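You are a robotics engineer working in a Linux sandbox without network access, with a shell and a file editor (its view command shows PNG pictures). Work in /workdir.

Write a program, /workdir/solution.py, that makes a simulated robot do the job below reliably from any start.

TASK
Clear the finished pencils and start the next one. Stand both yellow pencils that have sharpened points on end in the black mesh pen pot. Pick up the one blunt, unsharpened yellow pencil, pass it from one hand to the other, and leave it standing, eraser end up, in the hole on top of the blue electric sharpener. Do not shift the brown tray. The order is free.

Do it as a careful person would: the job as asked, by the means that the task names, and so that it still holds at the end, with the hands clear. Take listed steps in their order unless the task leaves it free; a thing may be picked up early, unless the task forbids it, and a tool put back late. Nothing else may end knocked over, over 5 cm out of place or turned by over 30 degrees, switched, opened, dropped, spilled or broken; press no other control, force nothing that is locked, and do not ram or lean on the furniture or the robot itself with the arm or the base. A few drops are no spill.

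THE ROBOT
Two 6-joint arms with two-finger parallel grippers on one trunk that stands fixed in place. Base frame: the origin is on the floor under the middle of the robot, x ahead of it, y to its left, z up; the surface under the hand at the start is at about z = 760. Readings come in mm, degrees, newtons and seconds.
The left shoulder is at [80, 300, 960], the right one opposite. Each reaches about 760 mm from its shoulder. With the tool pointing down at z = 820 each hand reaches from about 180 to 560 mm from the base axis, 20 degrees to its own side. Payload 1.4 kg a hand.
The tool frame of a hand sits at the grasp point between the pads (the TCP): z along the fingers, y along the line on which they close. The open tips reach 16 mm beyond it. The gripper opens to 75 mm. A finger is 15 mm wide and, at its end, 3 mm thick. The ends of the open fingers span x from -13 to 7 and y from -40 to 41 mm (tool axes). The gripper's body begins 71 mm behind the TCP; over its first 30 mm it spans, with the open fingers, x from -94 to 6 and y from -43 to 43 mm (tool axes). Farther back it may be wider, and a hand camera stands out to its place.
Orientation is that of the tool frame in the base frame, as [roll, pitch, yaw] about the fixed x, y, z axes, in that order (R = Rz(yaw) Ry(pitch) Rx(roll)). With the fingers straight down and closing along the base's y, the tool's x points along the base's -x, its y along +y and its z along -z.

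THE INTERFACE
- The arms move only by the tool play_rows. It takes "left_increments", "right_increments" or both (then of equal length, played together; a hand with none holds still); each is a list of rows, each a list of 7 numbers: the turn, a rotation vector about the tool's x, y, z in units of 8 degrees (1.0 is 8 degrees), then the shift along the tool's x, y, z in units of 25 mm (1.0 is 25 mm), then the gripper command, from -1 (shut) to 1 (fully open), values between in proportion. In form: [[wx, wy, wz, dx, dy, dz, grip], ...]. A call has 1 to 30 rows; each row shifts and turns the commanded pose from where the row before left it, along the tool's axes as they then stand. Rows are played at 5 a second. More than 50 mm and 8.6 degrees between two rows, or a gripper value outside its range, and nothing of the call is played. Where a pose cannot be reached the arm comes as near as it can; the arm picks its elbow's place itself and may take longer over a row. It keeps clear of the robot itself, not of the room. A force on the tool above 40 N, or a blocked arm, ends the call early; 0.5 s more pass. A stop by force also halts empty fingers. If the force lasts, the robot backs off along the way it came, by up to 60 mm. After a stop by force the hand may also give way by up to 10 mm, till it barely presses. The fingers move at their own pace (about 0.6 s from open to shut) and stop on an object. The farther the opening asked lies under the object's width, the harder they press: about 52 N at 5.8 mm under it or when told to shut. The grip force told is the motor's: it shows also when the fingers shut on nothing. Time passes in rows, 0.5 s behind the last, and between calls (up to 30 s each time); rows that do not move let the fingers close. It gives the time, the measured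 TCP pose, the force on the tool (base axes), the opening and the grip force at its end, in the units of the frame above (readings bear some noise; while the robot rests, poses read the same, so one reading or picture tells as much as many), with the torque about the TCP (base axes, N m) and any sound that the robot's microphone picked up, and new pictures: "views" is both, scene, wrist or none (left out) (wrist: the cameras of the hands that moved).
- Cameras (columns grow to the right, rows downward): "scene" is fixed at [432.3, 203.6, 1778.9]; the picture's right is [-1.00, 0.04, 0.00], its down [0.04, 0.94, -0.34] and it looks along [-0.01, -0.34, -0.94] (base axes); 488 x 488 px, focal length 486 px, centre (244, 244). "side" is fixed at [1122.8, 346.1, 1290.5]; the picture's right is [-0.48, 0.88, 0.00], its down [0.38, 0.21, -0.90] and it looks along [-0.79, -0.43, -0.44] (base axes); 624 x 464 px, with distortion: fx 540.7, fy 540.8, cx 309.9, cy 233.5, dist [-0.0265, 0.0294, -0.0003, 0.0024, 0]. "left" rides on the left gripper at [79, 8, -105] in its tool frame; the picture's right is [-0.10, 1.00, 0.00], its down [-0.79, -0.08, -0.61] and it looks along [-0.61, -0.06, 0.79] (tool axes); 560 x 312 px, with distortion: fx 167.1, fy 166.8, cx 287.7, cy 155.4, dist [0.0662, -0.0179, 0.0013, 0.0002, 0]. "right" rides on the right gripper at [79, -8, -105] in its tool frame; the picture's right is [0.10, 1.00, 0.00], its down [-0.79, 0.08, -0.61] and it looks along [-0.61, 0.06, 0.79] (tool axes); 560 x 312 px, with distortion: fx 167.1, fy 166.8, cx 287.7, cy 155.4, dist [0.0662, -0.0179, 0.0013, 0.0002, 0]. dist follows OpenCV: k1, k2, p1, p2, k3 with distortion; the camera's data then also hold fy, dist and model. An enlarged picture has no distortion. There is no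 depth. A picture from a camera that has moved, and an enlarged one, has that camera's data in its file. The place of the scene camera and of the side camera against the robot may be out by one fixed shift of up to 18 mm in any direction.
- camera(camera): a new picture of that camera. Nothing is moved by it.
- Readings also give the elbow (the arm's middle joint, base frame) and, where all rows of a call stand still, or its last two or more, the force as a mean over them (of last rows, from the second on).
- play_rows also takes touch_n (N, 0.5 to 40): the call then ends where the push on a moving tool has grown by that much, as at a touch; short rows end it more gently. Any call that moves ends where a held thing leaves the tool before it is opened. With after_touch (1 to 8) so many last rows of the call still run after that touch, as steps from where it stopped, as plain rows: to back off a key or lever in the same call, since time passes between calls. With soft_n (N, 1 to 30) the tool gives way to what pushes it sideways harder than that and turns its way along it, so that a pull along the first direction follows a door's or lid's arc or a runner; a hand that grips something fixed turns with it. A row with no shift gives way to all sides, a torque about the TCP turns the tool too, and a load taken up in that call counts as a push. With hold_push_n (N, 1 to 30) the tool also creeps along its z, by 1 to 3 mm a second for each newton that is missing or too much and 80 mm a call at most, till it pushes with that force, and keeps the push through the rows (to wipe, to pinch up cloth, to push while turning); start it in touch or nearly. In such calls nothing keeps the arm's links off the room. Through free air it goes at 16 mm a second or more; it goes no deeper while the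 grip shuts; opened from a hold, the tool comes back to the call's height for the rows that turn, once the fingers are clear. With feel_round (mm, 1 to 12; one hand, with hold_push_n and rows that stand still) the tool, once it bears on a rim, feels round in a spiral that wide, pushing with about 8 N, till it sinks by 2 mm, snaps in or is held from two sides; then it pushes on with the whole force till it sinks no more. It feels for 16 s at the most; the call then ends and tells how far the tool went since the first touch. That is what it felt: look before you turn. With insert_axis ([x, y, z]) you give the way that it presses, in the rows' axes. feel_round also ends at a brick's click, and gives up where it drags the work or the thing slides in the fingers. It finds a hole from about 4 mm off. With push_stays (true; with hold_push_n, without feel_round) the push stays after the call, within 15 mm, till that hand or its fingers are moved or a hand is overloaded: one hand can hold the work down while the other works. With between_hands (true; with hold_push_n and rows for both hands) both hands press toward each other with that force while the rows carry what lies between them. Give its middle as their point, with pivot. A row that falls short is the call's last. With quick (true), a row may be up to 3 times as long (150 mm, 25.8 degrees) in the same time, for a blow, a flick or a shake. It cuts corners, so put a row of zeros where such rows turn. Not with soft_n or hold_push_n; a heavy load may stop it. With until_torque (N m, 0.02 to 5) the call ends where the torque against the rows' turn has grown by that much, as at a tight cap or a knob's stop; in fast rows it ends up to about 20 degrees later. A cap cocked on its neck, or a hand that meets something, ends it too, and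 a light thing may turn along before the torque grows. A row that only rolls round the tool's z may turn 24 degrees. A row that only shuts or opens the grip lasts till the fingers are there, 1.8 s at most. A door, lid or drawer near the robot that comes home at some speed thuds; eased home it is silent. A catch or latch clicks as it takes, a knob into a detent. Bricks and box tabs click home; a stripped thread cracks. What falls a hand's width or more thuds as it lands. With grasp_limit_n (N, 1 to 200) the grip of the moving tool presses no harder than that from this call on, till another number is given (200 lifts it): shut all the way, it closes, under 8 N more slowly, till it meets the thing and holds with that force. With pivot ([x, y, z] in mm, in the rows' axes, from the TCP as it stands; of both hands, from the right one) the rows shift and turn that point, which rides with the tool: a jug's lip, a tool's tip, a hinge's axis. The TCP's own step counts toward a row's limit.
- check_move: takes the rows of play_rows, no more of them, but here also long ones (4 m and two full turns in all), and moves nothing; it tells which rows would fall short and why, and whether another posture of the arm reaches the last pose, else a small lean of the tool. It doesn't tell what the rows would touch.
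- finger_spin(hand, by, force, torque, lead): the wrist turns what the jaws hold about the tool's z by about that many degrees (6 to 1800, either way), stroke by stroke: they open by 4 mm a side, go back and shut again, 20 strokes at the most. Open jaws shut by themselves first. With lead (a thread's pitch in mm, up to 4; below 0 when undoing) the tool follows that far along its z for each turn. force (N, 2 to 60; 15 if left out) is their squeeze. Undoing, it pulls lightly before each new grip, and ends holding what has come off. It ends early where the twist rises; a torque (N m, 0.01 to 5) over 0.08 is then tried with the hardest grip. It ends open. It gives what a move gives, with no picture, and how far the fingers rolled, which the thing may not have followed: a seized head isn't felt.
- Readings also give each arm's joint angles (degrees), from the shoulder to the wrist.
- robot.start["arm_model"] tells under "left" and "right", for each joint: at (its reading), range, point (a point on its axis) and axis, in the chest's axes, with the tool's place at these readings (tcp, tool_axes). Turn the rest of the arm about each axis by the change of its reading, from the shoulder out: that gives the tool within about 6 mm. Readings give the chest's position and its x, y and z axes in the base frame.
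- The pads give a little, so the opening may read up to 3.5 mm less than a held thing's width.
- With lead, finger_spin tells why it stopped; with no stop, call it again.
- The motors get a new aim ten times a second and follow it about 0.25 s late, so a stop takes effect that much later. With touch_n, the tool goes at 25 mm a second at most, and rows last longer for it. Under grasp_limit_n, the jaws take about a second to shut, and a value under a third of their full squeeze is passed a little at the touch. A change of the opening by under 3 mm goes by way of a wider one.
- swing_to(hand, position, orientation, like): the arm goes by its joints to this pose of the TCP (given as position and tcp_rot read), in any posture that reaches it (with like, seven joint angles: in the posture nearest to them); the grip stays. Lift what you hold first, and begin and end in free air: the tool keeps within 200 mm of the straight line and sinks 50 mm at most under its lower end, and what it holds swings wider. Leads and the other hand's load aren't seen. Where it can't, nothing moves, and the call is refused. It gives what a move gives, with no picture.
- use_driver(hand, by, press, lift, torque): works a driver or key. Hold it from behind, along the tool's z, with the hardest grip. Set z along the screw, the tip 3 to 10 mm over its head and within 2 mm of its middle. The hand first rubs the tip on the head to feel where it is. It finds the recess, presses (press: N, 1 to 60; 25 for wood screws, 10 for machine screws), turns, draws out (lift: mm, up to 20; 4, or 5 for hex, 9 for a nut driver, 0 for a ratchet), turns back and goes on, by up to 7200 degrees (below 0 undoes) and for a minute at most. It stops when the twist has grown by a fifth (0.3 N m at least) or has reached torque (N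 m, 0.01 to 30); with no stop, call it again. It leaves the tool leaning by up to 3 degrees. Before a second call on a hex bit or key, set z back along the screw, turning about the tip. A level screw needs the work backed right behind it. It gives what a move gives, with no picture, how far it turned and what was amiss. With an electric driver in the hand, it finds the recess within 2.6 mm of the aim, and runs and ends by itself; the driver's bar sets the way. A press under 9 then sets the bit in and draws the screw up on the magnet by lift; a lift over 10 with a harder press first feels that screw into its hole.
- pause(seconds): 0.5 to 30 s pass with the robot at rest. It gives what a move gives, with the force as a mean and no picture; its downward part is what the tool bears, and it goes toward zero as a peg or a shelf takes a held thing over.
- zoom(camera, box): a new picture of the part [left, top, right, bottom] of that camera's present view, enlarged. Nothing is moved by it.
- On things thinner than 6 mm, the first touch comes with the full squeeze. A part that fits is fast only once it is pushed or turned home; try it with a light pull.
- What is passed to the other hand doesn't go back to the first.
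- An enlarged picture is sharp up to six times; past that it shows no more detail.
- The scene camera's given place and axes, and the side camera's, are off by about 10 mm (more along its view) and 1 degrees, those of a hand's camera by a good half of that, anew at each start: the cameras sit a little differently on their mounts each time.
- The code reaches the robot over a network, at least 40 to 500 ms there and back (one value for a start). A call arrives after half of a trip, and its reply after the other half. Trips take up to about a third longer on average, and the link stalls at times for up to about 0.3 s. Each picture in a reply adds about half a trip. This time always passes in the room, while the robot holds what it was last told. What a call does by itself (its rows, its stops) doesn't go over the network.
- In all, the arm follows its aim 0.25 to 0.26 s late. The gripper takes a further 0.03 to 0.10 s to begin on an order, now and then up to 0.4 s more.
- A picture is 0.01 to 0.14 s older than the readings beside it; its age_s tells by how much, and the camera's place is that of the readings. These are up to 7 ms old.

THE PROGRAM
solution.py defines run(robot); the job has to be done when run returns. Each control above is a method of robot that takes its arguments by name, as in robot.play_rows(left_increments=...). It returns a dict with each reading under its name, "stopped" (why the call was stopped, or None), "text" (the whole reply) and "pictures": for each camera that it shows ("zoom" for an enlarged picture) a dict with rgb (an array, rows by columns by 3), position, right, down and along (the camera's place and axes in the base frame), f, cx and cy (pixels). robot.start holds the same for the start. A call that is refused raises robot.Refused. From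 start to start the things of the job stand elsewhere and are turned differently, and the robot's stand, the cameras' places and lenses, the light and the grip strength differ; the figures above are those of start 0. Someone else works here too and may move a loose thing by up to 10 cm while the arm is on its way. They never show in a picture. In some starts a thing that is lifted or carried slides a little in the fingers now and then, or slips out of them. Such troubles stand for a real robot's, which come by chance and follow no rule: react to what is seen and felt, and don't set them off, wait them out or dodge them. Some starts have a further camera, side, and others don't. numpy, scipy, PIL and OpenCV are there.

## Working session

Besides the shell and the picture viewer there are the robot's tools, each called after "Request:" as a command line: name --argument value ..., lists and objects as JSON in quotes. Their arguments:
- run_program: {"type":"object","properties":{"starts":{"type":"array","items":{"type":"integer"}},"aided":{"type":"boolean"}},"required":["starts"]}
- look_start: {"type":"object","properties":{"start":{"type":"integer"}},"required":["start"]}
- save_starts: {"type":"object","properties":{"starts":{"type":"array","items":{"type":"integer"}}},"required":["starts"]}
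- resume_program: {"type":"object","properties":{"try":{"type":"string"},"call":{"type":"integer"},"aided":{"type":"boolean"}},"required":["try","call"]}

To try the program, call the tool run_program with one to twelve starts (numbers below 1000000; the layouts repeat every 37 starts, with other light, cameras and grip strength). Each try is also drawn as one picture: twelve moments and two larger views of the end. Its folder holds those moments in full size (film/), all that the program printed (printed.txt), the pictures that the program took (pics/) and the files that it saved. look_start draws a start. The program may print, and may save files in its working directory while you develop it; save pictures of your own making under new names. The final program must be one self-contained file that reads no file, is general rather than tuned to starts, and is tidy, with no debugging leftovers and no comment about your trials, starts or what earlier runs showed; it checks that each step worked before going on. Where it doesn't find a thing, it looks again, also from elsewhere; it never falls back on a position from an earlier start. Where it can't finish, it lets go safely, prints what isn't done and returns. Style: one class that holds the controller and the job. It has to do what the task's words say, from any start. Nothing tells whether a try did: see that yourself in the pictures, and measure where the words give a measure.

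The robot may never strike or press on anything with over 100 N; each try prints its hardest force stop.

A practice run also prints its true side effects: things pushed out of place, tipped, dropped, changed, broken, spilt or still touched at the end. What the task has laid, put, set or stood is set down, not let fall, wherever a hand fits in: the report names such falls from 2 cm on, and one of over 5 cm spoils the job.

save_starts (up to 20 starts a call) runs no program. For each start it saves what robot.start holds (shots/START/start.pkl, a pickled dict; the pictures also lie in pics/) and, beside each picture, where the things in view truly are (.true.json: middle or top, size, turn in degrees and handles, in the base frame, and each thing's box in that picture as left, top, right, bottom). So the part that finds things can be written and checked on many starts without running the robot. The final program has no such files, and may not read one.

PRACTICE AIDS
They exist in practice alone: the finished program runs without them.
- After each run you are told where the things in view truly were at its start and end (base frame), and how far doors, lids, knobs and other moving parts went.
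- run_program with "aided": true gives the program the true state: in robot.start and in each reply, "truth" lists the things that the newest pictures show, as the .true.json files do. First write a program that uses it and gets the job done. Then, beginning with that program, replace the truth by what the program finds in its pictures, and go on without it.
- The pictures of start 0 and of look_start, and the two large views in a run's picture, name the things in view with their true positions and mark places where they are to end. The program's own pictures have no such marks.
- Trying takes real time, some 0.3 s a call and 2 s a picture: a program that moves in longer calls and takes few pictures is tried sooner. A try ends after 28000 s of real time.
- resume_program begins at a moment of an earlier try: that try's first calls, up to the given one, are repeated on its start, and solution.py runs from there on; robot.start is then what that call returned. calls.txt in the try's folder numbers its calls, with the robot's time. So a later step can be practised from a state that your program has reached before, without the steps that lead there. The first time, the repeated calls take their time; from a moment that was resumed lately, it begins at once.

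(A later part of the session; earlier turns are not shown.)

```bash
cd /workdir && cat src/04_finding.py
```

```text
# --------------------------------------------------------- finding pencils
# A pencil shows as its paint: a yellow stripe that stops short of the eraser and of a sharpened point.

def stripe_scores(views, segments):
    """For each segment, the share of its visible length that looks like a pencil's paint."""
    points = points_along(segments, 16)
    hits, weights = np.zeros(len(segments)), np.full(len(segments), 4.0)
    for view in views:
        across = 8 * unit(np.cross(direction(segments)[:, None], points - eye(view)))
        middle, left, right = (sample(view.yellow, pixels(view, points + k * across)) for k in (0, -1, 1))
        seen = visible(view, points)
        hits += (np.clip((middle - np.maximum(left, right)) / 30, 0, 1) * seen).sum(1)
        weights += seen.sum(1)
    return hits / weights


def yellow_stripes(view):
    """Stripes as long as a pencil's paint, the clearest first, as segments at half the tray's height."""
    grid = desk_grid(TRAY_HEIGHT / 2)
    image = np.where(visible(view, grid), sample(view.yellow, pixels(view, grid)), -100).astype(np.float32)
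    middle, half = grid.mean((0, 1)), norm(np.ptp(grid, axis=(0, 1))) / 2
    u, v = np.meshgrid(*[np.arange(-half, half, CELL)] * 2, indexing="ij")
    found = []
    for angle in range(0, 180, 3):
        points = middle + u[..., None] * heading(angle) + v[..., None] * heading(angle + 90)
        turned = cv2.blur(sample(image, (points - grid[0, 0])[..., 1::-1] / CELL, -100), (1, 3))
        ridge = turned - np.maximum(np.roll(turned, 4, 1), np.roll(turned, -4, 1))
        score = cv2.blur(np.clip(ridge / 30, 0, 1) * np.clip(turned / 30, 0, 1), (1, int(150 / CELL)))
        peaks = (score > 0.45) & (score == cv2.dilate(score, np.ones((31, 7))))
        found += [(s, p + np.outer([-75, 75], heading(angle))) for s, p in zip(score[peaks], points[peaks])]
    stripes = []
    for _, ends in sorted(found, key=lambda item: -item[0]):
        if all((distance_to_segment(points_along(ends, 10), other) < 12).mean() < 0.4 for other in stripes):
            stripes.append(ends)
    return stripes


def between_edges(view, points, across):
    """How far the middle between the paint's two edges lies from each point, and whether both edges are crisp.

    Unlike the paint's brightest line, this middle doesn't depend on which facets are lit.
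    """
    t = np.arange(-45, 46) / 5
    colour = sample(view.rgb, pixels(view, points[:, None] + t[:, None] * across))
    rise = ndimage.gaussian_filter(saturation(colour), (1.5, 2.0), order=(0, 1))
    middles, halves = np.arange(20, len(t) - 20)[:, None], np.arange(16, 21)
    edges = np.sqrt(np.clip(rise[:, middles - halves], 0, None) * np.clip(-rise[:, middles + halves], 0, None)).max(2)
    return t[20 + edges.argmax(1)], edges.max(1) > 0.045


def paint_ends(view, spine, across, rough):
    """Where the paint ends near two indices into its middle line (a point each mm), and whether it really stops."""
    colour = np.mean([sample(view.rgb, pixels(view, spine + k * across)) for k in (-1.5, 0, 1.5)], 0)
    yellow, purity = colour @ YELLOW, colour @ [0, 1, -2] / (colour @ [0, 1, 1] + 20)
    seen, along = visible(view, spine), unit(spine[-1] - spine[0])
    tips, stops = [], []
    for way, end in zip((-1, 1), rough):
        near = np.clip(end + way * np.arange(-34, 13), 0, len(spine) - 1)
        usual, paint = np.median(purity[near[:20]]), np.percentile(yellow[near[:20]], 60)
        pale, rich = purity[near] < usual - 0.3, purity[near] > max(usual - 0.2, 0.3)
        level = np.select([pale, rich], [np.minimum(yellow[near], 0), paint], yellow[near])
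        beyond = np.median(level[-8:])
        edge = max(np.flatnonzero(level > (paint + max(beyond, 0.15 * paint)) / 2), default=0)
        tips.append(spine[near[edge]] + 0.5 * way * along)
        stops.append(bool(seen[near[max(edge - 5, 0):edge + 6]].all() and paint - beyond > 15 and 10 < edge < 42))
    return np.array(tips), stops


def trace_paint(view, ends, reach):
    """Follows the paint within `reach` of a segment, at the segment's distance; returns its `paint_ends`, or None."""
    middle, along = ends.mean(0), direction(ends)
    s, t = np.arange(-135.0, 136.0), np.arange(-reach - 12, reach + 12.1, 0.5)
    across = np.cross(along, unit(middle - eye(view)))
    if norm(across) < 0.35:
        return None
    across = unit(across)
    grid = middle + s[:, None, None] * along + t[:, None] * across
    yellow = cv2.blur(sample(view.yellow, pixels(view, grid)), (7, 1))
    beside = np.maximum(np.roll(yellow, 15, 1), np.roll(yellow, -15, 1))
    ridge = np.clip(yellow - beside, 0, None) * visible(view, grid) * (yellow > 3)
    first, last = combinations(*[np.arange(-reach, reach + 0.1)] * 2)
    lines = (first + last)[:, None] / 2 + (last - first)[:, None] * s / 150
    columns = np.clip(np.rint(2 * (lines - t[0])), 8, len(t) - 9).astype(int)
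    rows = np.arange(len(s))
    column = columns[(np.minimum(ridge[rows, columns], 60) @ np.clip((110 - np.abs(s)) / 35, 0, 1)).argmax()]
    window = column[:, None] + np.arange(-8, 9)
    strength = ridge[rows[:, None], window].max(1)
    runs, _ = ndimage.label(ndimage.binary_closing(strength > max(12, 0.3 * np.sort(strength)[-30]), np.ones(9)))
    sizes = np.bincount(runs)
    stretch = np.isin(runs, 1 + np.flatnonzero(sizes[1:] >= 18)) & (strength > 12)
    if stretch.sum() < 30:
        return None
    weights = np.clip(ridge[rows[:, None], window] - 0.3 * strength[:, None], 1e-6, None)
    centres, usable = (weights * t[window]).sum(1) / weights.sum(1), stretch
    offsets, crisp = between_edges(view, grid[rows, column], across)
    if (crisp & stretch).sum() > max(30, 0.5 * stretch.sum()):
        centres, usable = t[column] + offsets, crisp & stretch
    trust = usable * 1.0
    for _ in range(4):
        line = np.polyval(np.polyfit(s, centres, 1, w=trust), s)
        trust = usable / (1 + ((centres - line) / 0.7) ** 2)
    spine = middle + s[:, None] * along + line[:, None] * across
    tips, stops = paint_ends(view, spine, across, rows[stretch][[0, -1]])
    return (tips, stops) if length(tips) > 20 else None


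def fit_paint(views, ends, spread, reach, stretch=30.0, axes=np.eye(3)):
    """The paint's ends that best suit the views, and whether each was seen.

    They are held to the guess `ends` by `spread` (mm along the axes), and to its length by `stretch`.
    """
    guess = ends
    for reach in (reach, 4.0):
        traces = [(view, *trace) for view in views if (trace := trace_paint(view, ends, reach))]

        def misses(state):
            trial = state.reshape(2, 3)
            along, found = direction(trial), [[(length(trial) - length(guess)) / stretch]]
            for view, tips, stops in traces:
                plane = unit(np.cross(along, trial[0] - eye(view)))
                aside = (tips - eye(view)) @ plane
                beyond = ((trial - eye(view)) * np.cross(plane, unit(tips - eye(view)))).sum(1)
                blur = np.hypot(0.7, 0.5 * pixel_size(view, tips))
                found += [aside / blur, beyond * stops / (2 * blur)]
            return np.concatenate([np.arcsinh(np.concatenate(found)), ((trial - guess) @ axes / spread).ravel()])

        ends = least_squares(misses, ends.ravel()).x.reshape(2, 3)
    return ends, np.any([[False, False]] + [stops for _, _, stops in traces], 0)


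def paint_of(ends, blunt):
    return ends + np.array([[BARE_END], [0 if blunt else -BARE_END]]) * direction(ends)[..., None, :]


def pencil_of(paint, blunt):
    """The ends of the pencil that has this paint."""
    last = paint[1] if blunt else paint.mean(0) + PENCIL_LENGTH / 2 * direction(paint)
    return last + np.outer([-PENCIL_LENGTH, 0], direction(paint))


def goes_on(views, paint):
    """How much the stretch beyond the paint's last end stands out from both its sides, as an eraser does."""
    points, found = paint[1] + np.outer(np.arange(4, 18), direction(paint)), [0.0]
    for view in views:
        across = 7 * unit(np.cross(direction(paint), points - eye(view)))
        middle, left, right = (sample(view.rgb, pixels(view, points + k * across)).astype(float) for k in (0, -1, 1))
        contrast = np.minimum(norm(middle - left), norm(middle - right)) / (norm(middle) + 60)
        found += list(contrast[visible(view, points)])
    return np.mean(found)


def lying_pencil(view, stripe, others):
    """The pencil that is a stripe in one view, at the heights that other views show; or None."""
    trace = trace_paint(view, stripe, 6.0)
    if trace is None:
        return None
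    first, last = combinations(*[np.arange(0, 170, 4)] * 2)
    segments = at_height(view, trace[0], DESK + np.c_[first, last])
    scores = stripe_scores(others, segments) - 0.001 * np.abs(first - last)
    paint, seen = fit_paint([view, *others], segments[scores.argmax()], 30.0, 6.0)
    blunt = length(paint) > PENCIL_LENGTH - 1.5 * BARE_END
    if goes_on([view], paint) > goes_on([view], paint[::-1]):
        paint = paint[::-1]
    ends = pencil_of(paint, blunt)
    if scores.max() < 0.45 or not seen.all() or abs(length(paint) - length(paint_of(ends, blunt))) > 7:
        return None
    if ends[:, 2].max() < DESK + PENCIL_RADIUS + 3:
        ends[:, 2] = DESK + PENCIL_RADIUS
    return SimpleNamespace(ends=ends, blunt=blunt)


def follow_pencil(views, ends, blunt, spread, reach, axes=np.eye(3), with_end=True):
    """A known pencil's ends, set right by new views; None unless they show it there, by default with an end."""
    paint, seen = fit_paint(views, paint_of(ends, blunt), np.array(spread), reach, 1.0, axes)
    shown = (seen.any() or not with_end) and stripe_scores(views, paint[None])[0] > 0.4
    return pencil_of(paint, blunt) if shown else None


def held_pencil(views, tool, ends, blunt):
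    """The ends of a pencil that may have slid and swung between the pads; or None. Of two views, both must show it."""
    slide, sink, swing = combinations(np.arange(-40, 41, 10), (-8, -4, 0, 4, 8), np.arange(-100, 101, 2))
    pad, across = apply(tool, PAD), tool[:3, 1]
    moved = ends - pad + (np.outer(slide, direction(ends)) + np.outer(sink, np.cross(direction(ends), across)))[:, None]
    moved = pad + moved @ turn(across, -swing)
    scores = stripe_scores(views, paint_of(moved, blunt)) - 0.002 * np.abs(swing) - 0.002 * np.abs(slide)
    best = moved[scores.argmax()]
    if len(views) < 3 and not all(trace_paint(view, paint_of(best, blunt), 8.0) for view in views):
        return None
    return follow_pencil(views, best, blunt, (15, 2.5, 15), 8.0, tool[:3, :3])


def potted_pencils(view, rim):
    """The pencils that stand on the pot's floor and lean on its rim, foot last. Two may touch all along."""
    x, y, way = combinations(np.arange(-36, 37, 4), np.arange(-36, 37, 4), np.arange(0, 360, 2))
    inside = np.hypot(x, y) < POT_RADIUS - 3
    feet = rim + np.c_[x, y, 0 * x + POT_FLOOR - POT_HEIGHT][inside]
    down = unit(feet - rim - (POT_RADIUS - 5) * heading(way[inside]))
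    ends = np.stack([feet - PENCIL_LENGTH * down, feet], 1)
    points = points_along(paint_of(ends, False), 16)
    across = np.cross(down[:, None], unit(points - eye(view)))
    paint = np.clip(8 * view.yellow / (view.grey + 20) - 1, 0, 1)
    inner, outer = (np.minimum(*(sample(paint, pixels(view, points + k * unit(across)), 0) for k in (-half, half)))
                    for half in (1.8, 5.6))
    behind_mesh = (points[..., 2] < rim[2]) & (norm(at_height(view, points, rim[2]) - rim) > POT_RADIUS - 3)
    gains, found = (inner - outer - 0.5) * norm(across) * ~behind_mesh, []
    while len(found) < 2 and (scores := gains.mean(1)).max() > 0.04:
        found.append(ends[scores.argmax()])
        gains[np.abs((points - eye(view)) @ unit(np.cross(*(found[-1] - eye(view))))) < 5] = 0
    return found


def seated_pencil(views, hole):
    """The ends of the blunt pencil if it stands on the floor of the hole, eraser up; or None."""
    ends = hole + np.outer([PENCIL_LENGTH - HOLE_DEPTH, -HOLE_DEPTH], Z)
    showing, seen = fit_paint(views, np.array([paint_of(ends, True)[0], hole]), np.array([8, 8, 30]), 8.0)
    upright = stripe_scores(views, showing[None])[0] > 0.5 and norm(showing[1, :2] - hole[:2]) < 6
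    return ends if upright and seen[0] and norm(showing[0] - paint_of(ends, True)[0]) < 12 else None


# ---------------------------------------------- finding pot and sharpener
# The pot's rim and the sharpener's top panel are dark, level, rounded rectangles in brighter surroundings:
# centre (3), heading, half lengths of the straight sides (2) and corner radius.

POT_SPREAD = np.array([10, 10, 10, 1e-3, 1e-3, 1e-3, 5])
PANEL_SPREAD = np.array([10, 10, 10, 10, 5, 5, 5])
KEEP_SIZE = np.array([1, 1, 0.01, 1, 0.01, 0.01, 0.01])
SHIFT_ONLY = np.array([10, 10, 3, 0.5, 0.02, 0.02, 0.02])


def outline(shape, count=72):
    """Points all round a rounded rectangle, and their outward normals."""
    spokes = heading(np.arange(count) * 360 / count) * 0.7 * (norm(shape[4:6]) + 2 * shape[6])
    core = np.clip(spokes, -np.r_[shape[4:6], 0], np.r_[shape[4:6], 0])
    normals, R = unit(spokes - core), turn(Z, shape[3])
    return shape[:3] + (core + shape[6] * normals) @ R.T, normals @ R.T


def brightening(view, inner, outer):
    """How much brighter a picture is at the outer points than at the inner ones, from -1 to 1."""
    a, b = (sample(view.grey, pixels(view, p)) for p in (inner, outer))
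    return (b - a) / (a + b + 20) * visible(view, inner) * visible(view, outer)


def fit_outline(views, shape, spread, reach=6.0):
    """The shape that best follows dark-to-bright edges, and the share of its visible outline that does."""
    guess, share = shape, 0.0
    for reach in (reach, 3.0, 2.0):
        points, normals = outline(shape)
        offsets = np.arange(-reach, reach + 0.01, 0.2)
        probes = points[:, None] + offsets[:, None] * normals[:, None]
        edges, seen = [], 10
        for view in views:
            step = normals[:, None] * max(0.7, pixel_size(view, shape[:3]))
            rise = sample(view.grey, pixels(view, probes + step)) - sample(view.grey, pixels(view, probes - step))
            best = rise.argmax(1)
            edge, clear = probes[np.arange(len(best)), best], visible(view, probes).all(1)
            strong = brightening(view, edge - step[:, 0], edge + step[:, 0]) > 0.12
            good = clear & strong & (best > 0) & (best < len(offsets) - 1)
            edges.append((view, edge[good], good))
            seen += clear.sum()

        def misses(state):
            points, normals = outline(state)
            found = []
            for view, edge, good in edges:
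                plane = unit(np.cross(np.cross(Z, normals[good]), edge - eye(view)))
                found.append(((points[good] - edge) * plane).sum(1) / np.hypot(0.5, pixel_size(view, state[:3])))
            return np.concatenate([np.arcsinh(np.concatenate(found)), (state - guess) / spread])

        fit = least_squares(misses, shape)
        shape, share = fit.x, (np.abs(fit.fun[:-7]) < 1.2).sum() / seen
    return shape, share


def pot_guess(view):
    """The rim over the dark disc that best shows the pot's silhouette."""
    feet = desk_grid(0)[::2, ::2].reshape(-1, 3)
    feet = feet[sample(view.grey, pixels(view, feet), 255) < 0.6 * np.percentile(view.grey, 85)]
    if not len(feet):
        return None
    rim = feet + POT_HEIGHT * Z
    edges = [brightening(view, *(ring_points(centre, POT_RADIUS + k, 24) for k in (-4, 4))) for centre in (feet, rim)]
    filled = brightening(view, ring_points(feet, POT_RADIUS / 2, 24), ring_points(feet, POT_RADIUS + 4, 24))
    score = np.minimum(np.max(edges, 0), 0.3).mean(1) + 0.5 * np.minimum(filled, 0.3).mean(1)
    return np.r_[rim[score.argmax()], 0, 0, 0, POT_RADIUS]


def desk_colour(view):
    """The colour of the bare desk."""
    middle = desk_grid(0)[90:240:4, 220:380:4].reshape(-1, 3)
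    colours = sample(view.rgb, pixels(view, middle)).astype(float)
    return np.median(colours[colours.sum(1) >= np.median(colours.sum(1))], 0)


def sharpener_guess(view):
    """The top panel, as the dark, bluish patch that has the clearest bright frame."""
    grid = desk_grid(SHARPENER_HEIGHT)
    r, g, b = np.moveaxis(sample(view.rgb, pixels(view, grid)) / desk_colour(view), 2, 0)
    blue = cv2.blur(np.clip(b - np.maximum(r, g), 0, 0.12) * (g < 0.7) * visible(view, grid), (int(56 / CELL),) * 2)
    peaks = (blue == cv2.dilate(blue, np.ones((31, 31)))) & (blue > 0)
    dx, dy = combinations(*[np.arange(-18, 19, 3)] * 2)
    centres = (grid[peaks][np.argsort(-blue[peaks])[:5], None] + np.c_[dx, dy, 0 * dx]).reshape(-1, 1, 3)
    if not len(centres):
        return None
    scores = []
    for angle in range(0, 180, 6):
        points, normals = outline(np.r_[0, 0, 0, angle, PANEL], 36)
        edges = brightening(view, centres + points - 2.5 * normals, centres + points + 2.5 * normals)
        scores.append(np.minimum(edges, 0.3).mean(1))
    angle, centre = np.unravel_index(np.argmax(scores), np.shape(scores))
    return np.r_[centres[centre, 0], 6 * angle, PANEL]


def level_error(views):
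    """By how much the views have to rise to show the sharpener's top at its height over the desk."""
    guess = sharpener_guess(views[0])
    panel, share = (None, 0) if guess is None else fit_outline(views, guess, PANEL_SPREAD, 5.0)
    return DESK + SHARPENER_HEIGHT - panel[2] if share > 0.5 else 0.0


# --------------------------------------------------------------- obstacles
# An obstacle is a map of the distance to its outline on the desk grid, and the height of its top.

def region(mask, height):
    outside, within = (cv2.distanceTransform(m.astype(np.uint8), cv2.DIST_L2, 5) for m in (~mask, mask))
    return np.minimum(outside, 500) * CELL - within * CELL - np.where(mask, -CELL, CELL) / 2, DESK + height


def disc(centre, radius, top):
    return norm(desk_grid(0)[..., :2] - centre[:2]) - radius, top


def large_parts(mask, size):
    """The connected parts of a mask whose extent reaches `size` (mm)."""
    _, labels, stats, _ = cv2.connectedComponentsWithStats(mask.astype(np.uint8))
    return mask & (stats[:, 2:4].max(1) * CELL >= size)[labels]


def rectangle(middle, angle, size):
    """The cells of the desk grid that a turned rectangle covers."""
    return (np.abs((desk_grid(0) - middle) @ turn(Z, angle)[:, :2]) < np.asarray(size) / 2).all(2)


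def best_rectangle(image, size, angles, border):
    """The middle and angle of the rectangle that has most of an image inside, and least in a border round it."""
    offsets, matches = CELL * (np.moveaxis(np.indices((181, 181)), 0, 2) - 90), []
    for angle in angles:
        outside = (np.abs(offsets @ turn(Z, angle)[:2, :2]) - np.asarray(size) / 2).max(2)
        match = cv2.filter2D(np.float32(image), -1, np.float32(2 * (outside < 0) - (outside < border)))
        matches.append((match.max(), match.argmax(), angle))
    _, cell, angle = max(matches)
    return desk_grid(0).reshape(-1, 3)[cell], angle


def fixed_obstacles(view, pencils):
    """Whatever is neither bare desk nor a pencil, the brown tray's walls, and the dark punch in the tray."""
    def colours(height):
        grid = desk_grid(height)
        r, g, b = np.moveaxis(sample(view.rgb, pixels(view, grid)) / desk_colour(view), 2, 0) + 0.04
        covered = np.zeros(r.shape, bool)
        for ends in pencils:
            covered |= distance_to_segment(grid, at_height(view, ends, DESK + height)) < 9
        return r, g, covered, (b < 0.62 * r) & (g > 0.48 * r) & (g < 0.9 * r) & ~covered

    r, g, covered, brown_below = colours(0.8 * CLUTTER_HEIGHT)
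    thin = g < 0.7 * cv2.morphologyEx(g, cv2.MORPH_CLOSE, np.ones((5, 5)))
    clutter = large_parts(((g < 0.5) | (g < 0.7 * r) | thin) & ~covered, 30) | ~visible(view, desk_grid(0))
    r, g, covered, brown = colours(TRAY_HEIGHT)
    middle, angle = best_rectangle(brown & brown_below, TRAY_SIZE, np.arange(0, 180, 1.5), 12)
    tray, inner = (rectangle(middle, angle, TRAY_SIZE + more) for more in (2, -12))
    in_tray = np.where(inner, ~brown & ~brown_below & ~covered, -1)
    punch = rectangle(*best_rectangle(in_tray, PUNCH_SIZE, [angle], 0), PUNCH_SIZE)
    return [region(clutter | tray, CLUTTER_HEIGHT), region(tray & ~inner, TRAY_HEIGHT), region(punch, PUNCH_HEIGHT)]
```

```bash
cd /workdir && cat src/06_control.py | sed -n 1,330p
```

```text
# ----------------------------------------------------------------- the job

ROUNDS = 16
RAISED = DESK + 215
HOLE_OFFSETS = np.array([(0, 0, 0), (-1.2, 0, 0), (1.2, 0, 0), (0, 0, 0), (0, 1.6, 0), (0, -1.6, 0),
                         (-2, 1.5, 0), (2, 0, 0), (-2, -1.5, 0)])


class PencilJob:
    """The controller and the job. A step that goes wrong raises RuntimeError; the job then looks again."""

    def __init__(self, robot):
        self.robot, self.now = robot, robot.start
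        self.arms = {hand: make_arm(hand, USUAL_ERRORS) for hand in SIDE}
        self.aim = {hand: self.read_pose(hand) for hand in SIDE}
        self.slack = dict.fromkeys(SIDE, 0.0)
        self.opening = dict.fromkeys(SIDE, FULL_OPENING)
        self.way_out = {}
        self.lenses, self.scene_error, self.tour_views = {}, np.eye(4), []
        self.obstacles = [disc(np.zeros(2), 2000, DESK + SHARPENER_HEIGHT)]
        self.pot = self.sharpener = self.seated = self.held = self.taker = None
        self.lying, self.potted = [], []
        self.times_laid = self.idle_rounds = 0

    # ------------------------------------------------------------ readings

    def read_pose(self, hand):
        R = Rotation.from_euler("xyz", self.now[hand + "_tcp_rot"], degrees=True).as_matrix()
        return pose(R, self.now[hand + "_position"])

    def read_joints(self, hand):
        return joints_for(NOMINAL[hand], self.read_pose(hand))

    def take_readings(self, reply):
        """Keeps a reply's readings, and the side of its play that each first joint now rests on."""
        before = {hand: self.read_joints(hand)[0] for hand in SIDE}
        self.now = reply
        for hand in SIDE:
            turned = self.read_joints(hand)[0] - before[hand]
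            self.slack[hand] = np.clip(self.slack[hand] - turned / USUAL_ERRORS[PLAY][0], -1, 1)

    def joints(self, hand):
        """The true joint angles."""
        q = self.read_joints(hand)
        return q + joint_errors(self.arms[hand], q, self.slack[hand])

    def tool(self, hand):
        return forward(self.arms[hand], self.joints(hand))

    def posture(self, hand):
        return self.arms[hand], self.joints(hand), self.now[hand + "_grip_width"]

    def grips_pencil(self, hand):
        return 2.5 < self.now[hand + "_grip_width"] < 10

    def carries(self, hand):
        return self.held is not None and self.held.hand == hand

    def held_ends(self):
        return apply(self.tool(self.held.hand) @ self.held.grip, SHAFT)

    def resting(self, without=None):
        """The ends of the known pencils that no hand holds."""
        lying = [pencil.ends for pencil in self.lying if pencil is not without]
        return lying + self.potted + ([] if self.seated is None else [self.seated])

    def room(self, hand=None, without=None, more=()):
        """All that is known to be in the way; for one hand, the other arm and its load too."""
        obstacles = self.obstacles + [disc(shape, radius, shape[2]) for shape, radius in
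                                      ((self.pot, POT_RADIUS), (self.sharpener, SHARPENER_RADIUS)) if shape is not None]
        pencils = self.resting(without)
        if hand and self.carries(OTHER[hand]):
            pencils.append(self.held_ends())
        arm = [arm_cloud(*self.posture(OTHER[hand]))] if hand else []
        return make_room(obstacles, [*(points_along(ends, 25) for ends in pencils), *arm, *more])

    # -------------------------------------------------------------- motion

    def aimed_joints(self, hand):
        return joints_for(NOMINAL[hand], self.aim[hand])

    def send(self, hand, joints):
        """Commands joint angles, and checks that the arm went free and that a held pencil is still there."""
        aims = forward(NOMINAL[hand], np.clip(joints, JOINT_LOW, JOINT_HIGH))
        aims = np.vstack([straight_path(A, B, 48, 8.4) for A, B in zip([self.aim[hand], *aims], aims)])
        for first in range(0, len(aims), 30):
            poses = np.array([self.aim[hand], *aims[first:first + 30]])
            steps = inverse(poses[:-1]) @ poses[1:]
            grip = np.full(len(steps), 2 * self.opening[hand] / FULL_OPENING - 1)
            rows = np.c_[turn_vector(steps[:, :3, :3]) / 8, steps[:, :3, 3] / 25, grip]
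            self.take_readings(self.robot.play_rows(**{hand + "_increments": rows.tolist()}))
            self.aim[hand] = self.read_pose(hand) if self.now["stopped"] else poses[-1]
            if self.held is not None and not self.grips_pencil(self.held.hand):
                self.held = None
                raise RuntimeError("the pencil has slipped out of the fingers")
            if self.now["stopped"]:
                raise RuntimeError(f"the {hand} arm was stopped: {self.now['stopped']}")

    def play(self, hand, path):
        """Runs an arm along true joint angles, leading each joint by its friction.

        If it ends far off, the robot has changed the commanded pose on the way, and the aim is set right.
        """
        before = self.read_joints(hand)
        lead = self.aimed_joints(hand) - before
        slack, last, aims = self.slack[hand], self.joints(hand)[0], []
        for true in path:
            if abs(true[0] - last) > 0.04:
                slack, last = -np.sign(true[0] - last), true[0]
            q = np.clip(true - joint_errors(self.arms[hand], true, slack), JOINT_LOW, JOINT_HIGH)
            lead, before = np.where(np.abs(q - before) > 0.04, np.sign(q - before) * FRICTION, lead + before - q), q
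            aims.append(q + lead)
        self.send(hand, aims + aims[-1:] * 2)
        miss = inverse(forward(NOMINAL[hand], before)) @ self.read_pose(hand)
        if norm(miss[:3, 3]) > 12 or norm(turn_vector(miss[:3, :3])) > 3:
            self.aim[hand] = self.aim[hand] @ miss

    def line(self, hand, goal, step=15.0):
        self.play(hand, joints_for(self.arms[hand], straight_path(self.tool(hand), goal, step)))

    def steer(self, hand, goal, step, gain=1.0):
        """Moves the aim on by what the hand lacks of a pose nearby, so that each joint keeps the lead it has."""
        misses = joints_for(self.arms[hand], straight_path(self.tool(hand), goal, step)) - self.joints(hand)
        self.send(hand, self.aimed_joints(hand) + gain * misses)

    def glide(self, hand, goal, way, step):
        """Steers to a pose along a direction, step by step; False if the hand gets stuck before it.

        The arm is soft, so a few steps against something press on it only lightly; friction too may hold it a while.
        """
        left = [(goal - self.tool(hand))[:3, 3] @ way]
        while left[-1] > 0.5:
            patience = 4 if (self.aim[hand] - self.read_pose(hand))[:3, 3] @ way > 12 else 10
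            if (len(left) > patience and left[-1 - patience] - left[-1] < step) or len(left) > 60:
                return False
            self.steer(hand, shifted(goal, -max(left[-1] - step, 0) * way), 0.7 * step, 0.8)
            left.append((goal - self.tool(hand))[:3, 3] @ way)
        return True

    def try_travel(self, hand, goal):
        """Goes round all that is in the way to true joint angles; False if there is no such route."""
        load = apply(self.held.grip, points_along(SHAFT, 16)) if self.carries(hand) else np.zeros((0, 3))
        room = self.room(hand)
        for margin in (ROUTE_MARGIN, ROUTE_MARGIN / 2):
            if (path := find_route(self.arms[hand], room, self.joints(hand), goal, load, margin)) is not None:
                self.play(hand, path)
                return True
        return False

    def travel(self, hand, goal):
        if not self.try_travel(hand, joints_for(self.arms[hand], goal)):
            raise RuntimeError(f"there is no free way for the {hand} arm")

    def park(self, *hands):
        """Takes arms out of the way; one that the other blocks goes second."""
        def off(hand):
            return np.abs(self.joints(hand) - mirrored(hand, PARK)).max()

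        for hand in hands * 2:
            if off(hand) > 4:
                self.try_travel(hand, mirrored(hand, PARK))
        if max(map(off, hands)) > 15:
            raise RuntimeError("an arm has no free way back")

    def set_opening(self, hand, width):
        self.opening[hand] = width
        self.send(hand, [self.aimed_joints(hand)] * 4)

    def withdraw(self, hand):
        """Leaves a tight place by its planned way out, with the fingers open unless they carry the pencil."""
        if not self.carries(hand) and self.opening[hand] < OPENING:
            self.set_opening(hand, OPENING)
        if hand in self.way_out:
            self.line(hand, self.way_out.pop(hand), 10.0)

    def release(self, hand, way_out):
        self.held, self.way_out[hand] = None, way_out
        self.withdraw(hand)

    # ------------------------------------------------------------ pictures

    def placed(self, camera, picture):
        """A picture as a view, with its camera's true pose."""
        view = make_view(camera, picture)
        if camera in SIDE:
            view.q, view.slack, view.tool = self.read_joints(camera), self.slack[camera], self.tool(camera)
            view.T = hand_camera_pose(self.arms[camera], view)
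        else:
            view.T = self.scene_error @ view.given
        view.free = free_depth(view, [self.posture(hand) for hand in SIDE])
        return view

    def picture(self, camera):
        return self.placed(camera, self.robot.camera(camera=camera)["pictures"][camera])

    def close_up(self, camera, points, margin=30.0):
        """An enlarged view of points and their surroundings, as far as the camera has them in its picture."""
        view = SimpleNamespace(**vars(self.lenses[camera]))
        if camera in SIDE:
            view.T = self.tool(camera) @ inverse(view.tool) @ view.T
        size = np.array(view.grey.shape[::-1])
        uv = pixels(view, (points[:, None] + margin * np.vstack([np.eye(3), -np.eye(3)])).reshape(-1, 3))
        uv = uv[((uv >= 0) & (uv < size)).all(1)]
        if not len(uv) or np.ptp(uv, axis=0).min() < 10:
            return self.picture(camera)
        box = [*np.floor(uv.min(0)), *np.ceil(uv.max(0))]
        return self.placed(camera, self.robot.zoom(camera=camera, box=[int(b) for b in box])["pictures"]["zoom"])

    def look_at(self, targets, earlier, keep_clear=(), margin=30.0):
        """Takes a free hand's camera to where it best shows a row of targets; returns a list of its view, if any."""
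        choices = [(merit, hand, q) for hand in SIDE if not self.carries(hand) for merit, q in
                   plan_views(self.arms[hand], self.room(hand, more=keep_clear), self.lenses[hand], targets, earlier)]
        for merit, hand, q in sorted(choices, key=lambda choice: -choice[0])[:6]:
            if merit > 0 and self.try_travel(hand, q):
                return [self.close_up(hand, targets, margin)]
        return []

    def search(self, find, targets, views, least=2, **options):
        """Adds from `least` to four hand views of the targets, until `find` makes something of them; else None."""
        for count in range(5):
            if count:
                views = views + self.look_at(targets, views[-2:], **options)
            if count >= least and (found := find(views)) is not None:
                return found
        return None

    def tour(self):
        views = []
        for hand in SIDE:
            for q in TOUR:
                self.play(hand, joint_path(self.arms[hand], self.joints(hand), mirrored(hand, q)))
                views.append(self.picture(hand))
            self.play(hand, joint_path(self.arms[hand], self.joints(hand), mirrored(hand, PARK)))
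        return views

    def calibrate(self):
        """Raises and parks both arms, then finds the errors of arms and cameras from a tour of pictures."""
        for hand in SIDE:
            self.line(hand, shifted(self.tool(hand), max(RAISED - self.tool(hand)[2, 3], 0) * Z), 25.0)
            self.opening[hand] = OPENING
            self.play(hand, joint_path(self.arms[hand], self.joints(hand), mirrored(hand, PARK)))
        views = [self.picture("scene"), *self.tour()]
        arms, poses, agreeing = calibrate(views)
        if agreeing[0] < 10 or np.median(agreeing) < 15:
            raise RuntimeError("the cameras could not be calibrated")
        for view, T in zip(views, poses):
            view.T = T
        rise = level_error(views)
        for view in views:
            view.T = shifted(view.T, rise * Z)
        for arm in arms.values():
            arm.base = shifted(arm.base, rise * Z)
        self.arms, self.scene_error, self.tour_views = arms, views[0].T @ inverse(views[0].given), views[1:]
        self.lenses = {camera: self.picture(camera) for camera in ("scene", *SIDE)}

    # ------------------------------------------------------------- looking

    def find_shape(self, scene, others, known, guess_in, spread):
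        """The pot's rim or the sharpener's panel: where it was, unless it shows clearly better elsewhere; or None."""
        def fit(guess, views):
            close = self.close_up("scene", guess[None, :3], 70)
            return fit_outline([close, *views], guess, spread if views else spread * KEEP_SIZE, 5.0)

        kept, kept_share = (None, 0) if known is None else fit(known, [])
        for guess in map(guess_in, [scene, *others[::4]]):
            for views in [others] * bool(others) + [[]] if guess is not None else []:
                shape, share = fit(guess, views)
                if max(share, kept_share) > 0.35:
                    return kept if kept_share > max(share - 0.1, 0.35) else shape
        return kept if kept_share > 0.35 else None

    def still_there(self, pencil):
        ends = follow_pencil([self.close_up("scene", pencil.ends)], pencil.ends, pencil.blunt, (8, 8, 0.1), 6.0)
        return ends is not None and norm(ends - pencil.ends).max() < 4

    def find_lying(self, view, others):
        """Adds the pencils that a view shows lying and that are not yet known."""
        stripes = yellow_stripes(view) if self.missing() else []
        close = [self.close_up("scene", stripe, 50) if view.camera == "scene" else view for stripe in stripes]
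        for stripe, first in zip(stripes, close):
            known = [at_height(view, ends, stripe[0, 2]) for ends in self.resting()]
            covered = [(distance_to_segment(points_along(stripe, 10), ends) < 9).mean() for ends in known]
            if not self.missing() or max(covered, default=0) > 0.45:
                continue
            pencil = lying_pencil(first, stripe, others) or self.search(
                lambda views: lying_pencil(first, stripe, views[1:]), points_along(stripe, 6), [first])
            if pencil and not any(norm(end[:2]) < POT_RADIUS and end[2] < -10 for end in pencil.ends - self.pot[:3]):
                self.lying.append(pencil)

    def check_pot(self, expected):
        """Finds the pencils that stand in the pot; the hands look too if the scene camera shows fewer than expected."""
        rim = self.pot[:3]
        targets = np.vstack([rim, ring_points(rim + 60 * Z, 80, 8), rim + 80 * Z])

        def find(views):
            self.potted = max(self.potted, potted_pencils(views[-1], rim), key=len)
            return self.potted if len(self.potted) >= min(expected, 2) else None

        self.potted = []
        self.obstacles.append(disc(rim, 100, DESK + PENCIL_LENGTH))
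        self.search(find, targets, [self.close_up("scene", targets)], 0)
        self.park(*SIDE)
        self.obstacles.pop()

    def check_sharpener(self):
        """Finds whether the blunt pencil stands in the sharpener."""
        hole = self.sharpener[:3]
        self.obstacles.append(disc(hole, 15, hole[2] + PENCIL_LENGTH - HOLE_DEPTH))
        targets = hole + np.outer(np.linspace(10, 140, 8), Z)
        self.seated = self.search(lambda views: seated_pencil(views, hole), targets, [])
        self.park(*SIDE)

    def missing(self):
        return len(self.resting()) + (self.held is not None) < 3

    def look_round(self):
        """Finds anew the pot, the sharpener and the pencils; what the scene camera misses, the hands look for."""
        for hand in SIDE:
            self.withdraw(hand)
        self.park(*SIDE)
        scene, others, self.tour_views = self.picture("scene"), self.tour_views, []
        pot = self.find_shape(scene, others, self.pot, pot_guess, POT_SPREAD)
        sharpener = self.find_shape(scene, others, self.sharpener, sharpener_guess, PANEL_SPREAD)
        if pot is None or sharpener is None:
            self.tour_views = self.look_from_above()
            raise RuntimeError("the pot or the sharpener is not to be seen")
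        self.pot, self.sharpener = pot, sharpener
        self.obstacles = fixed_obstacles(scene, [pencil_of(stripe, False) for stripe in yellow_stripes(scene)])
        self.lying = [pencil for pencil in self.lying if self.still_there(pencil)]
        self.check_pot(len(self.potted))
```

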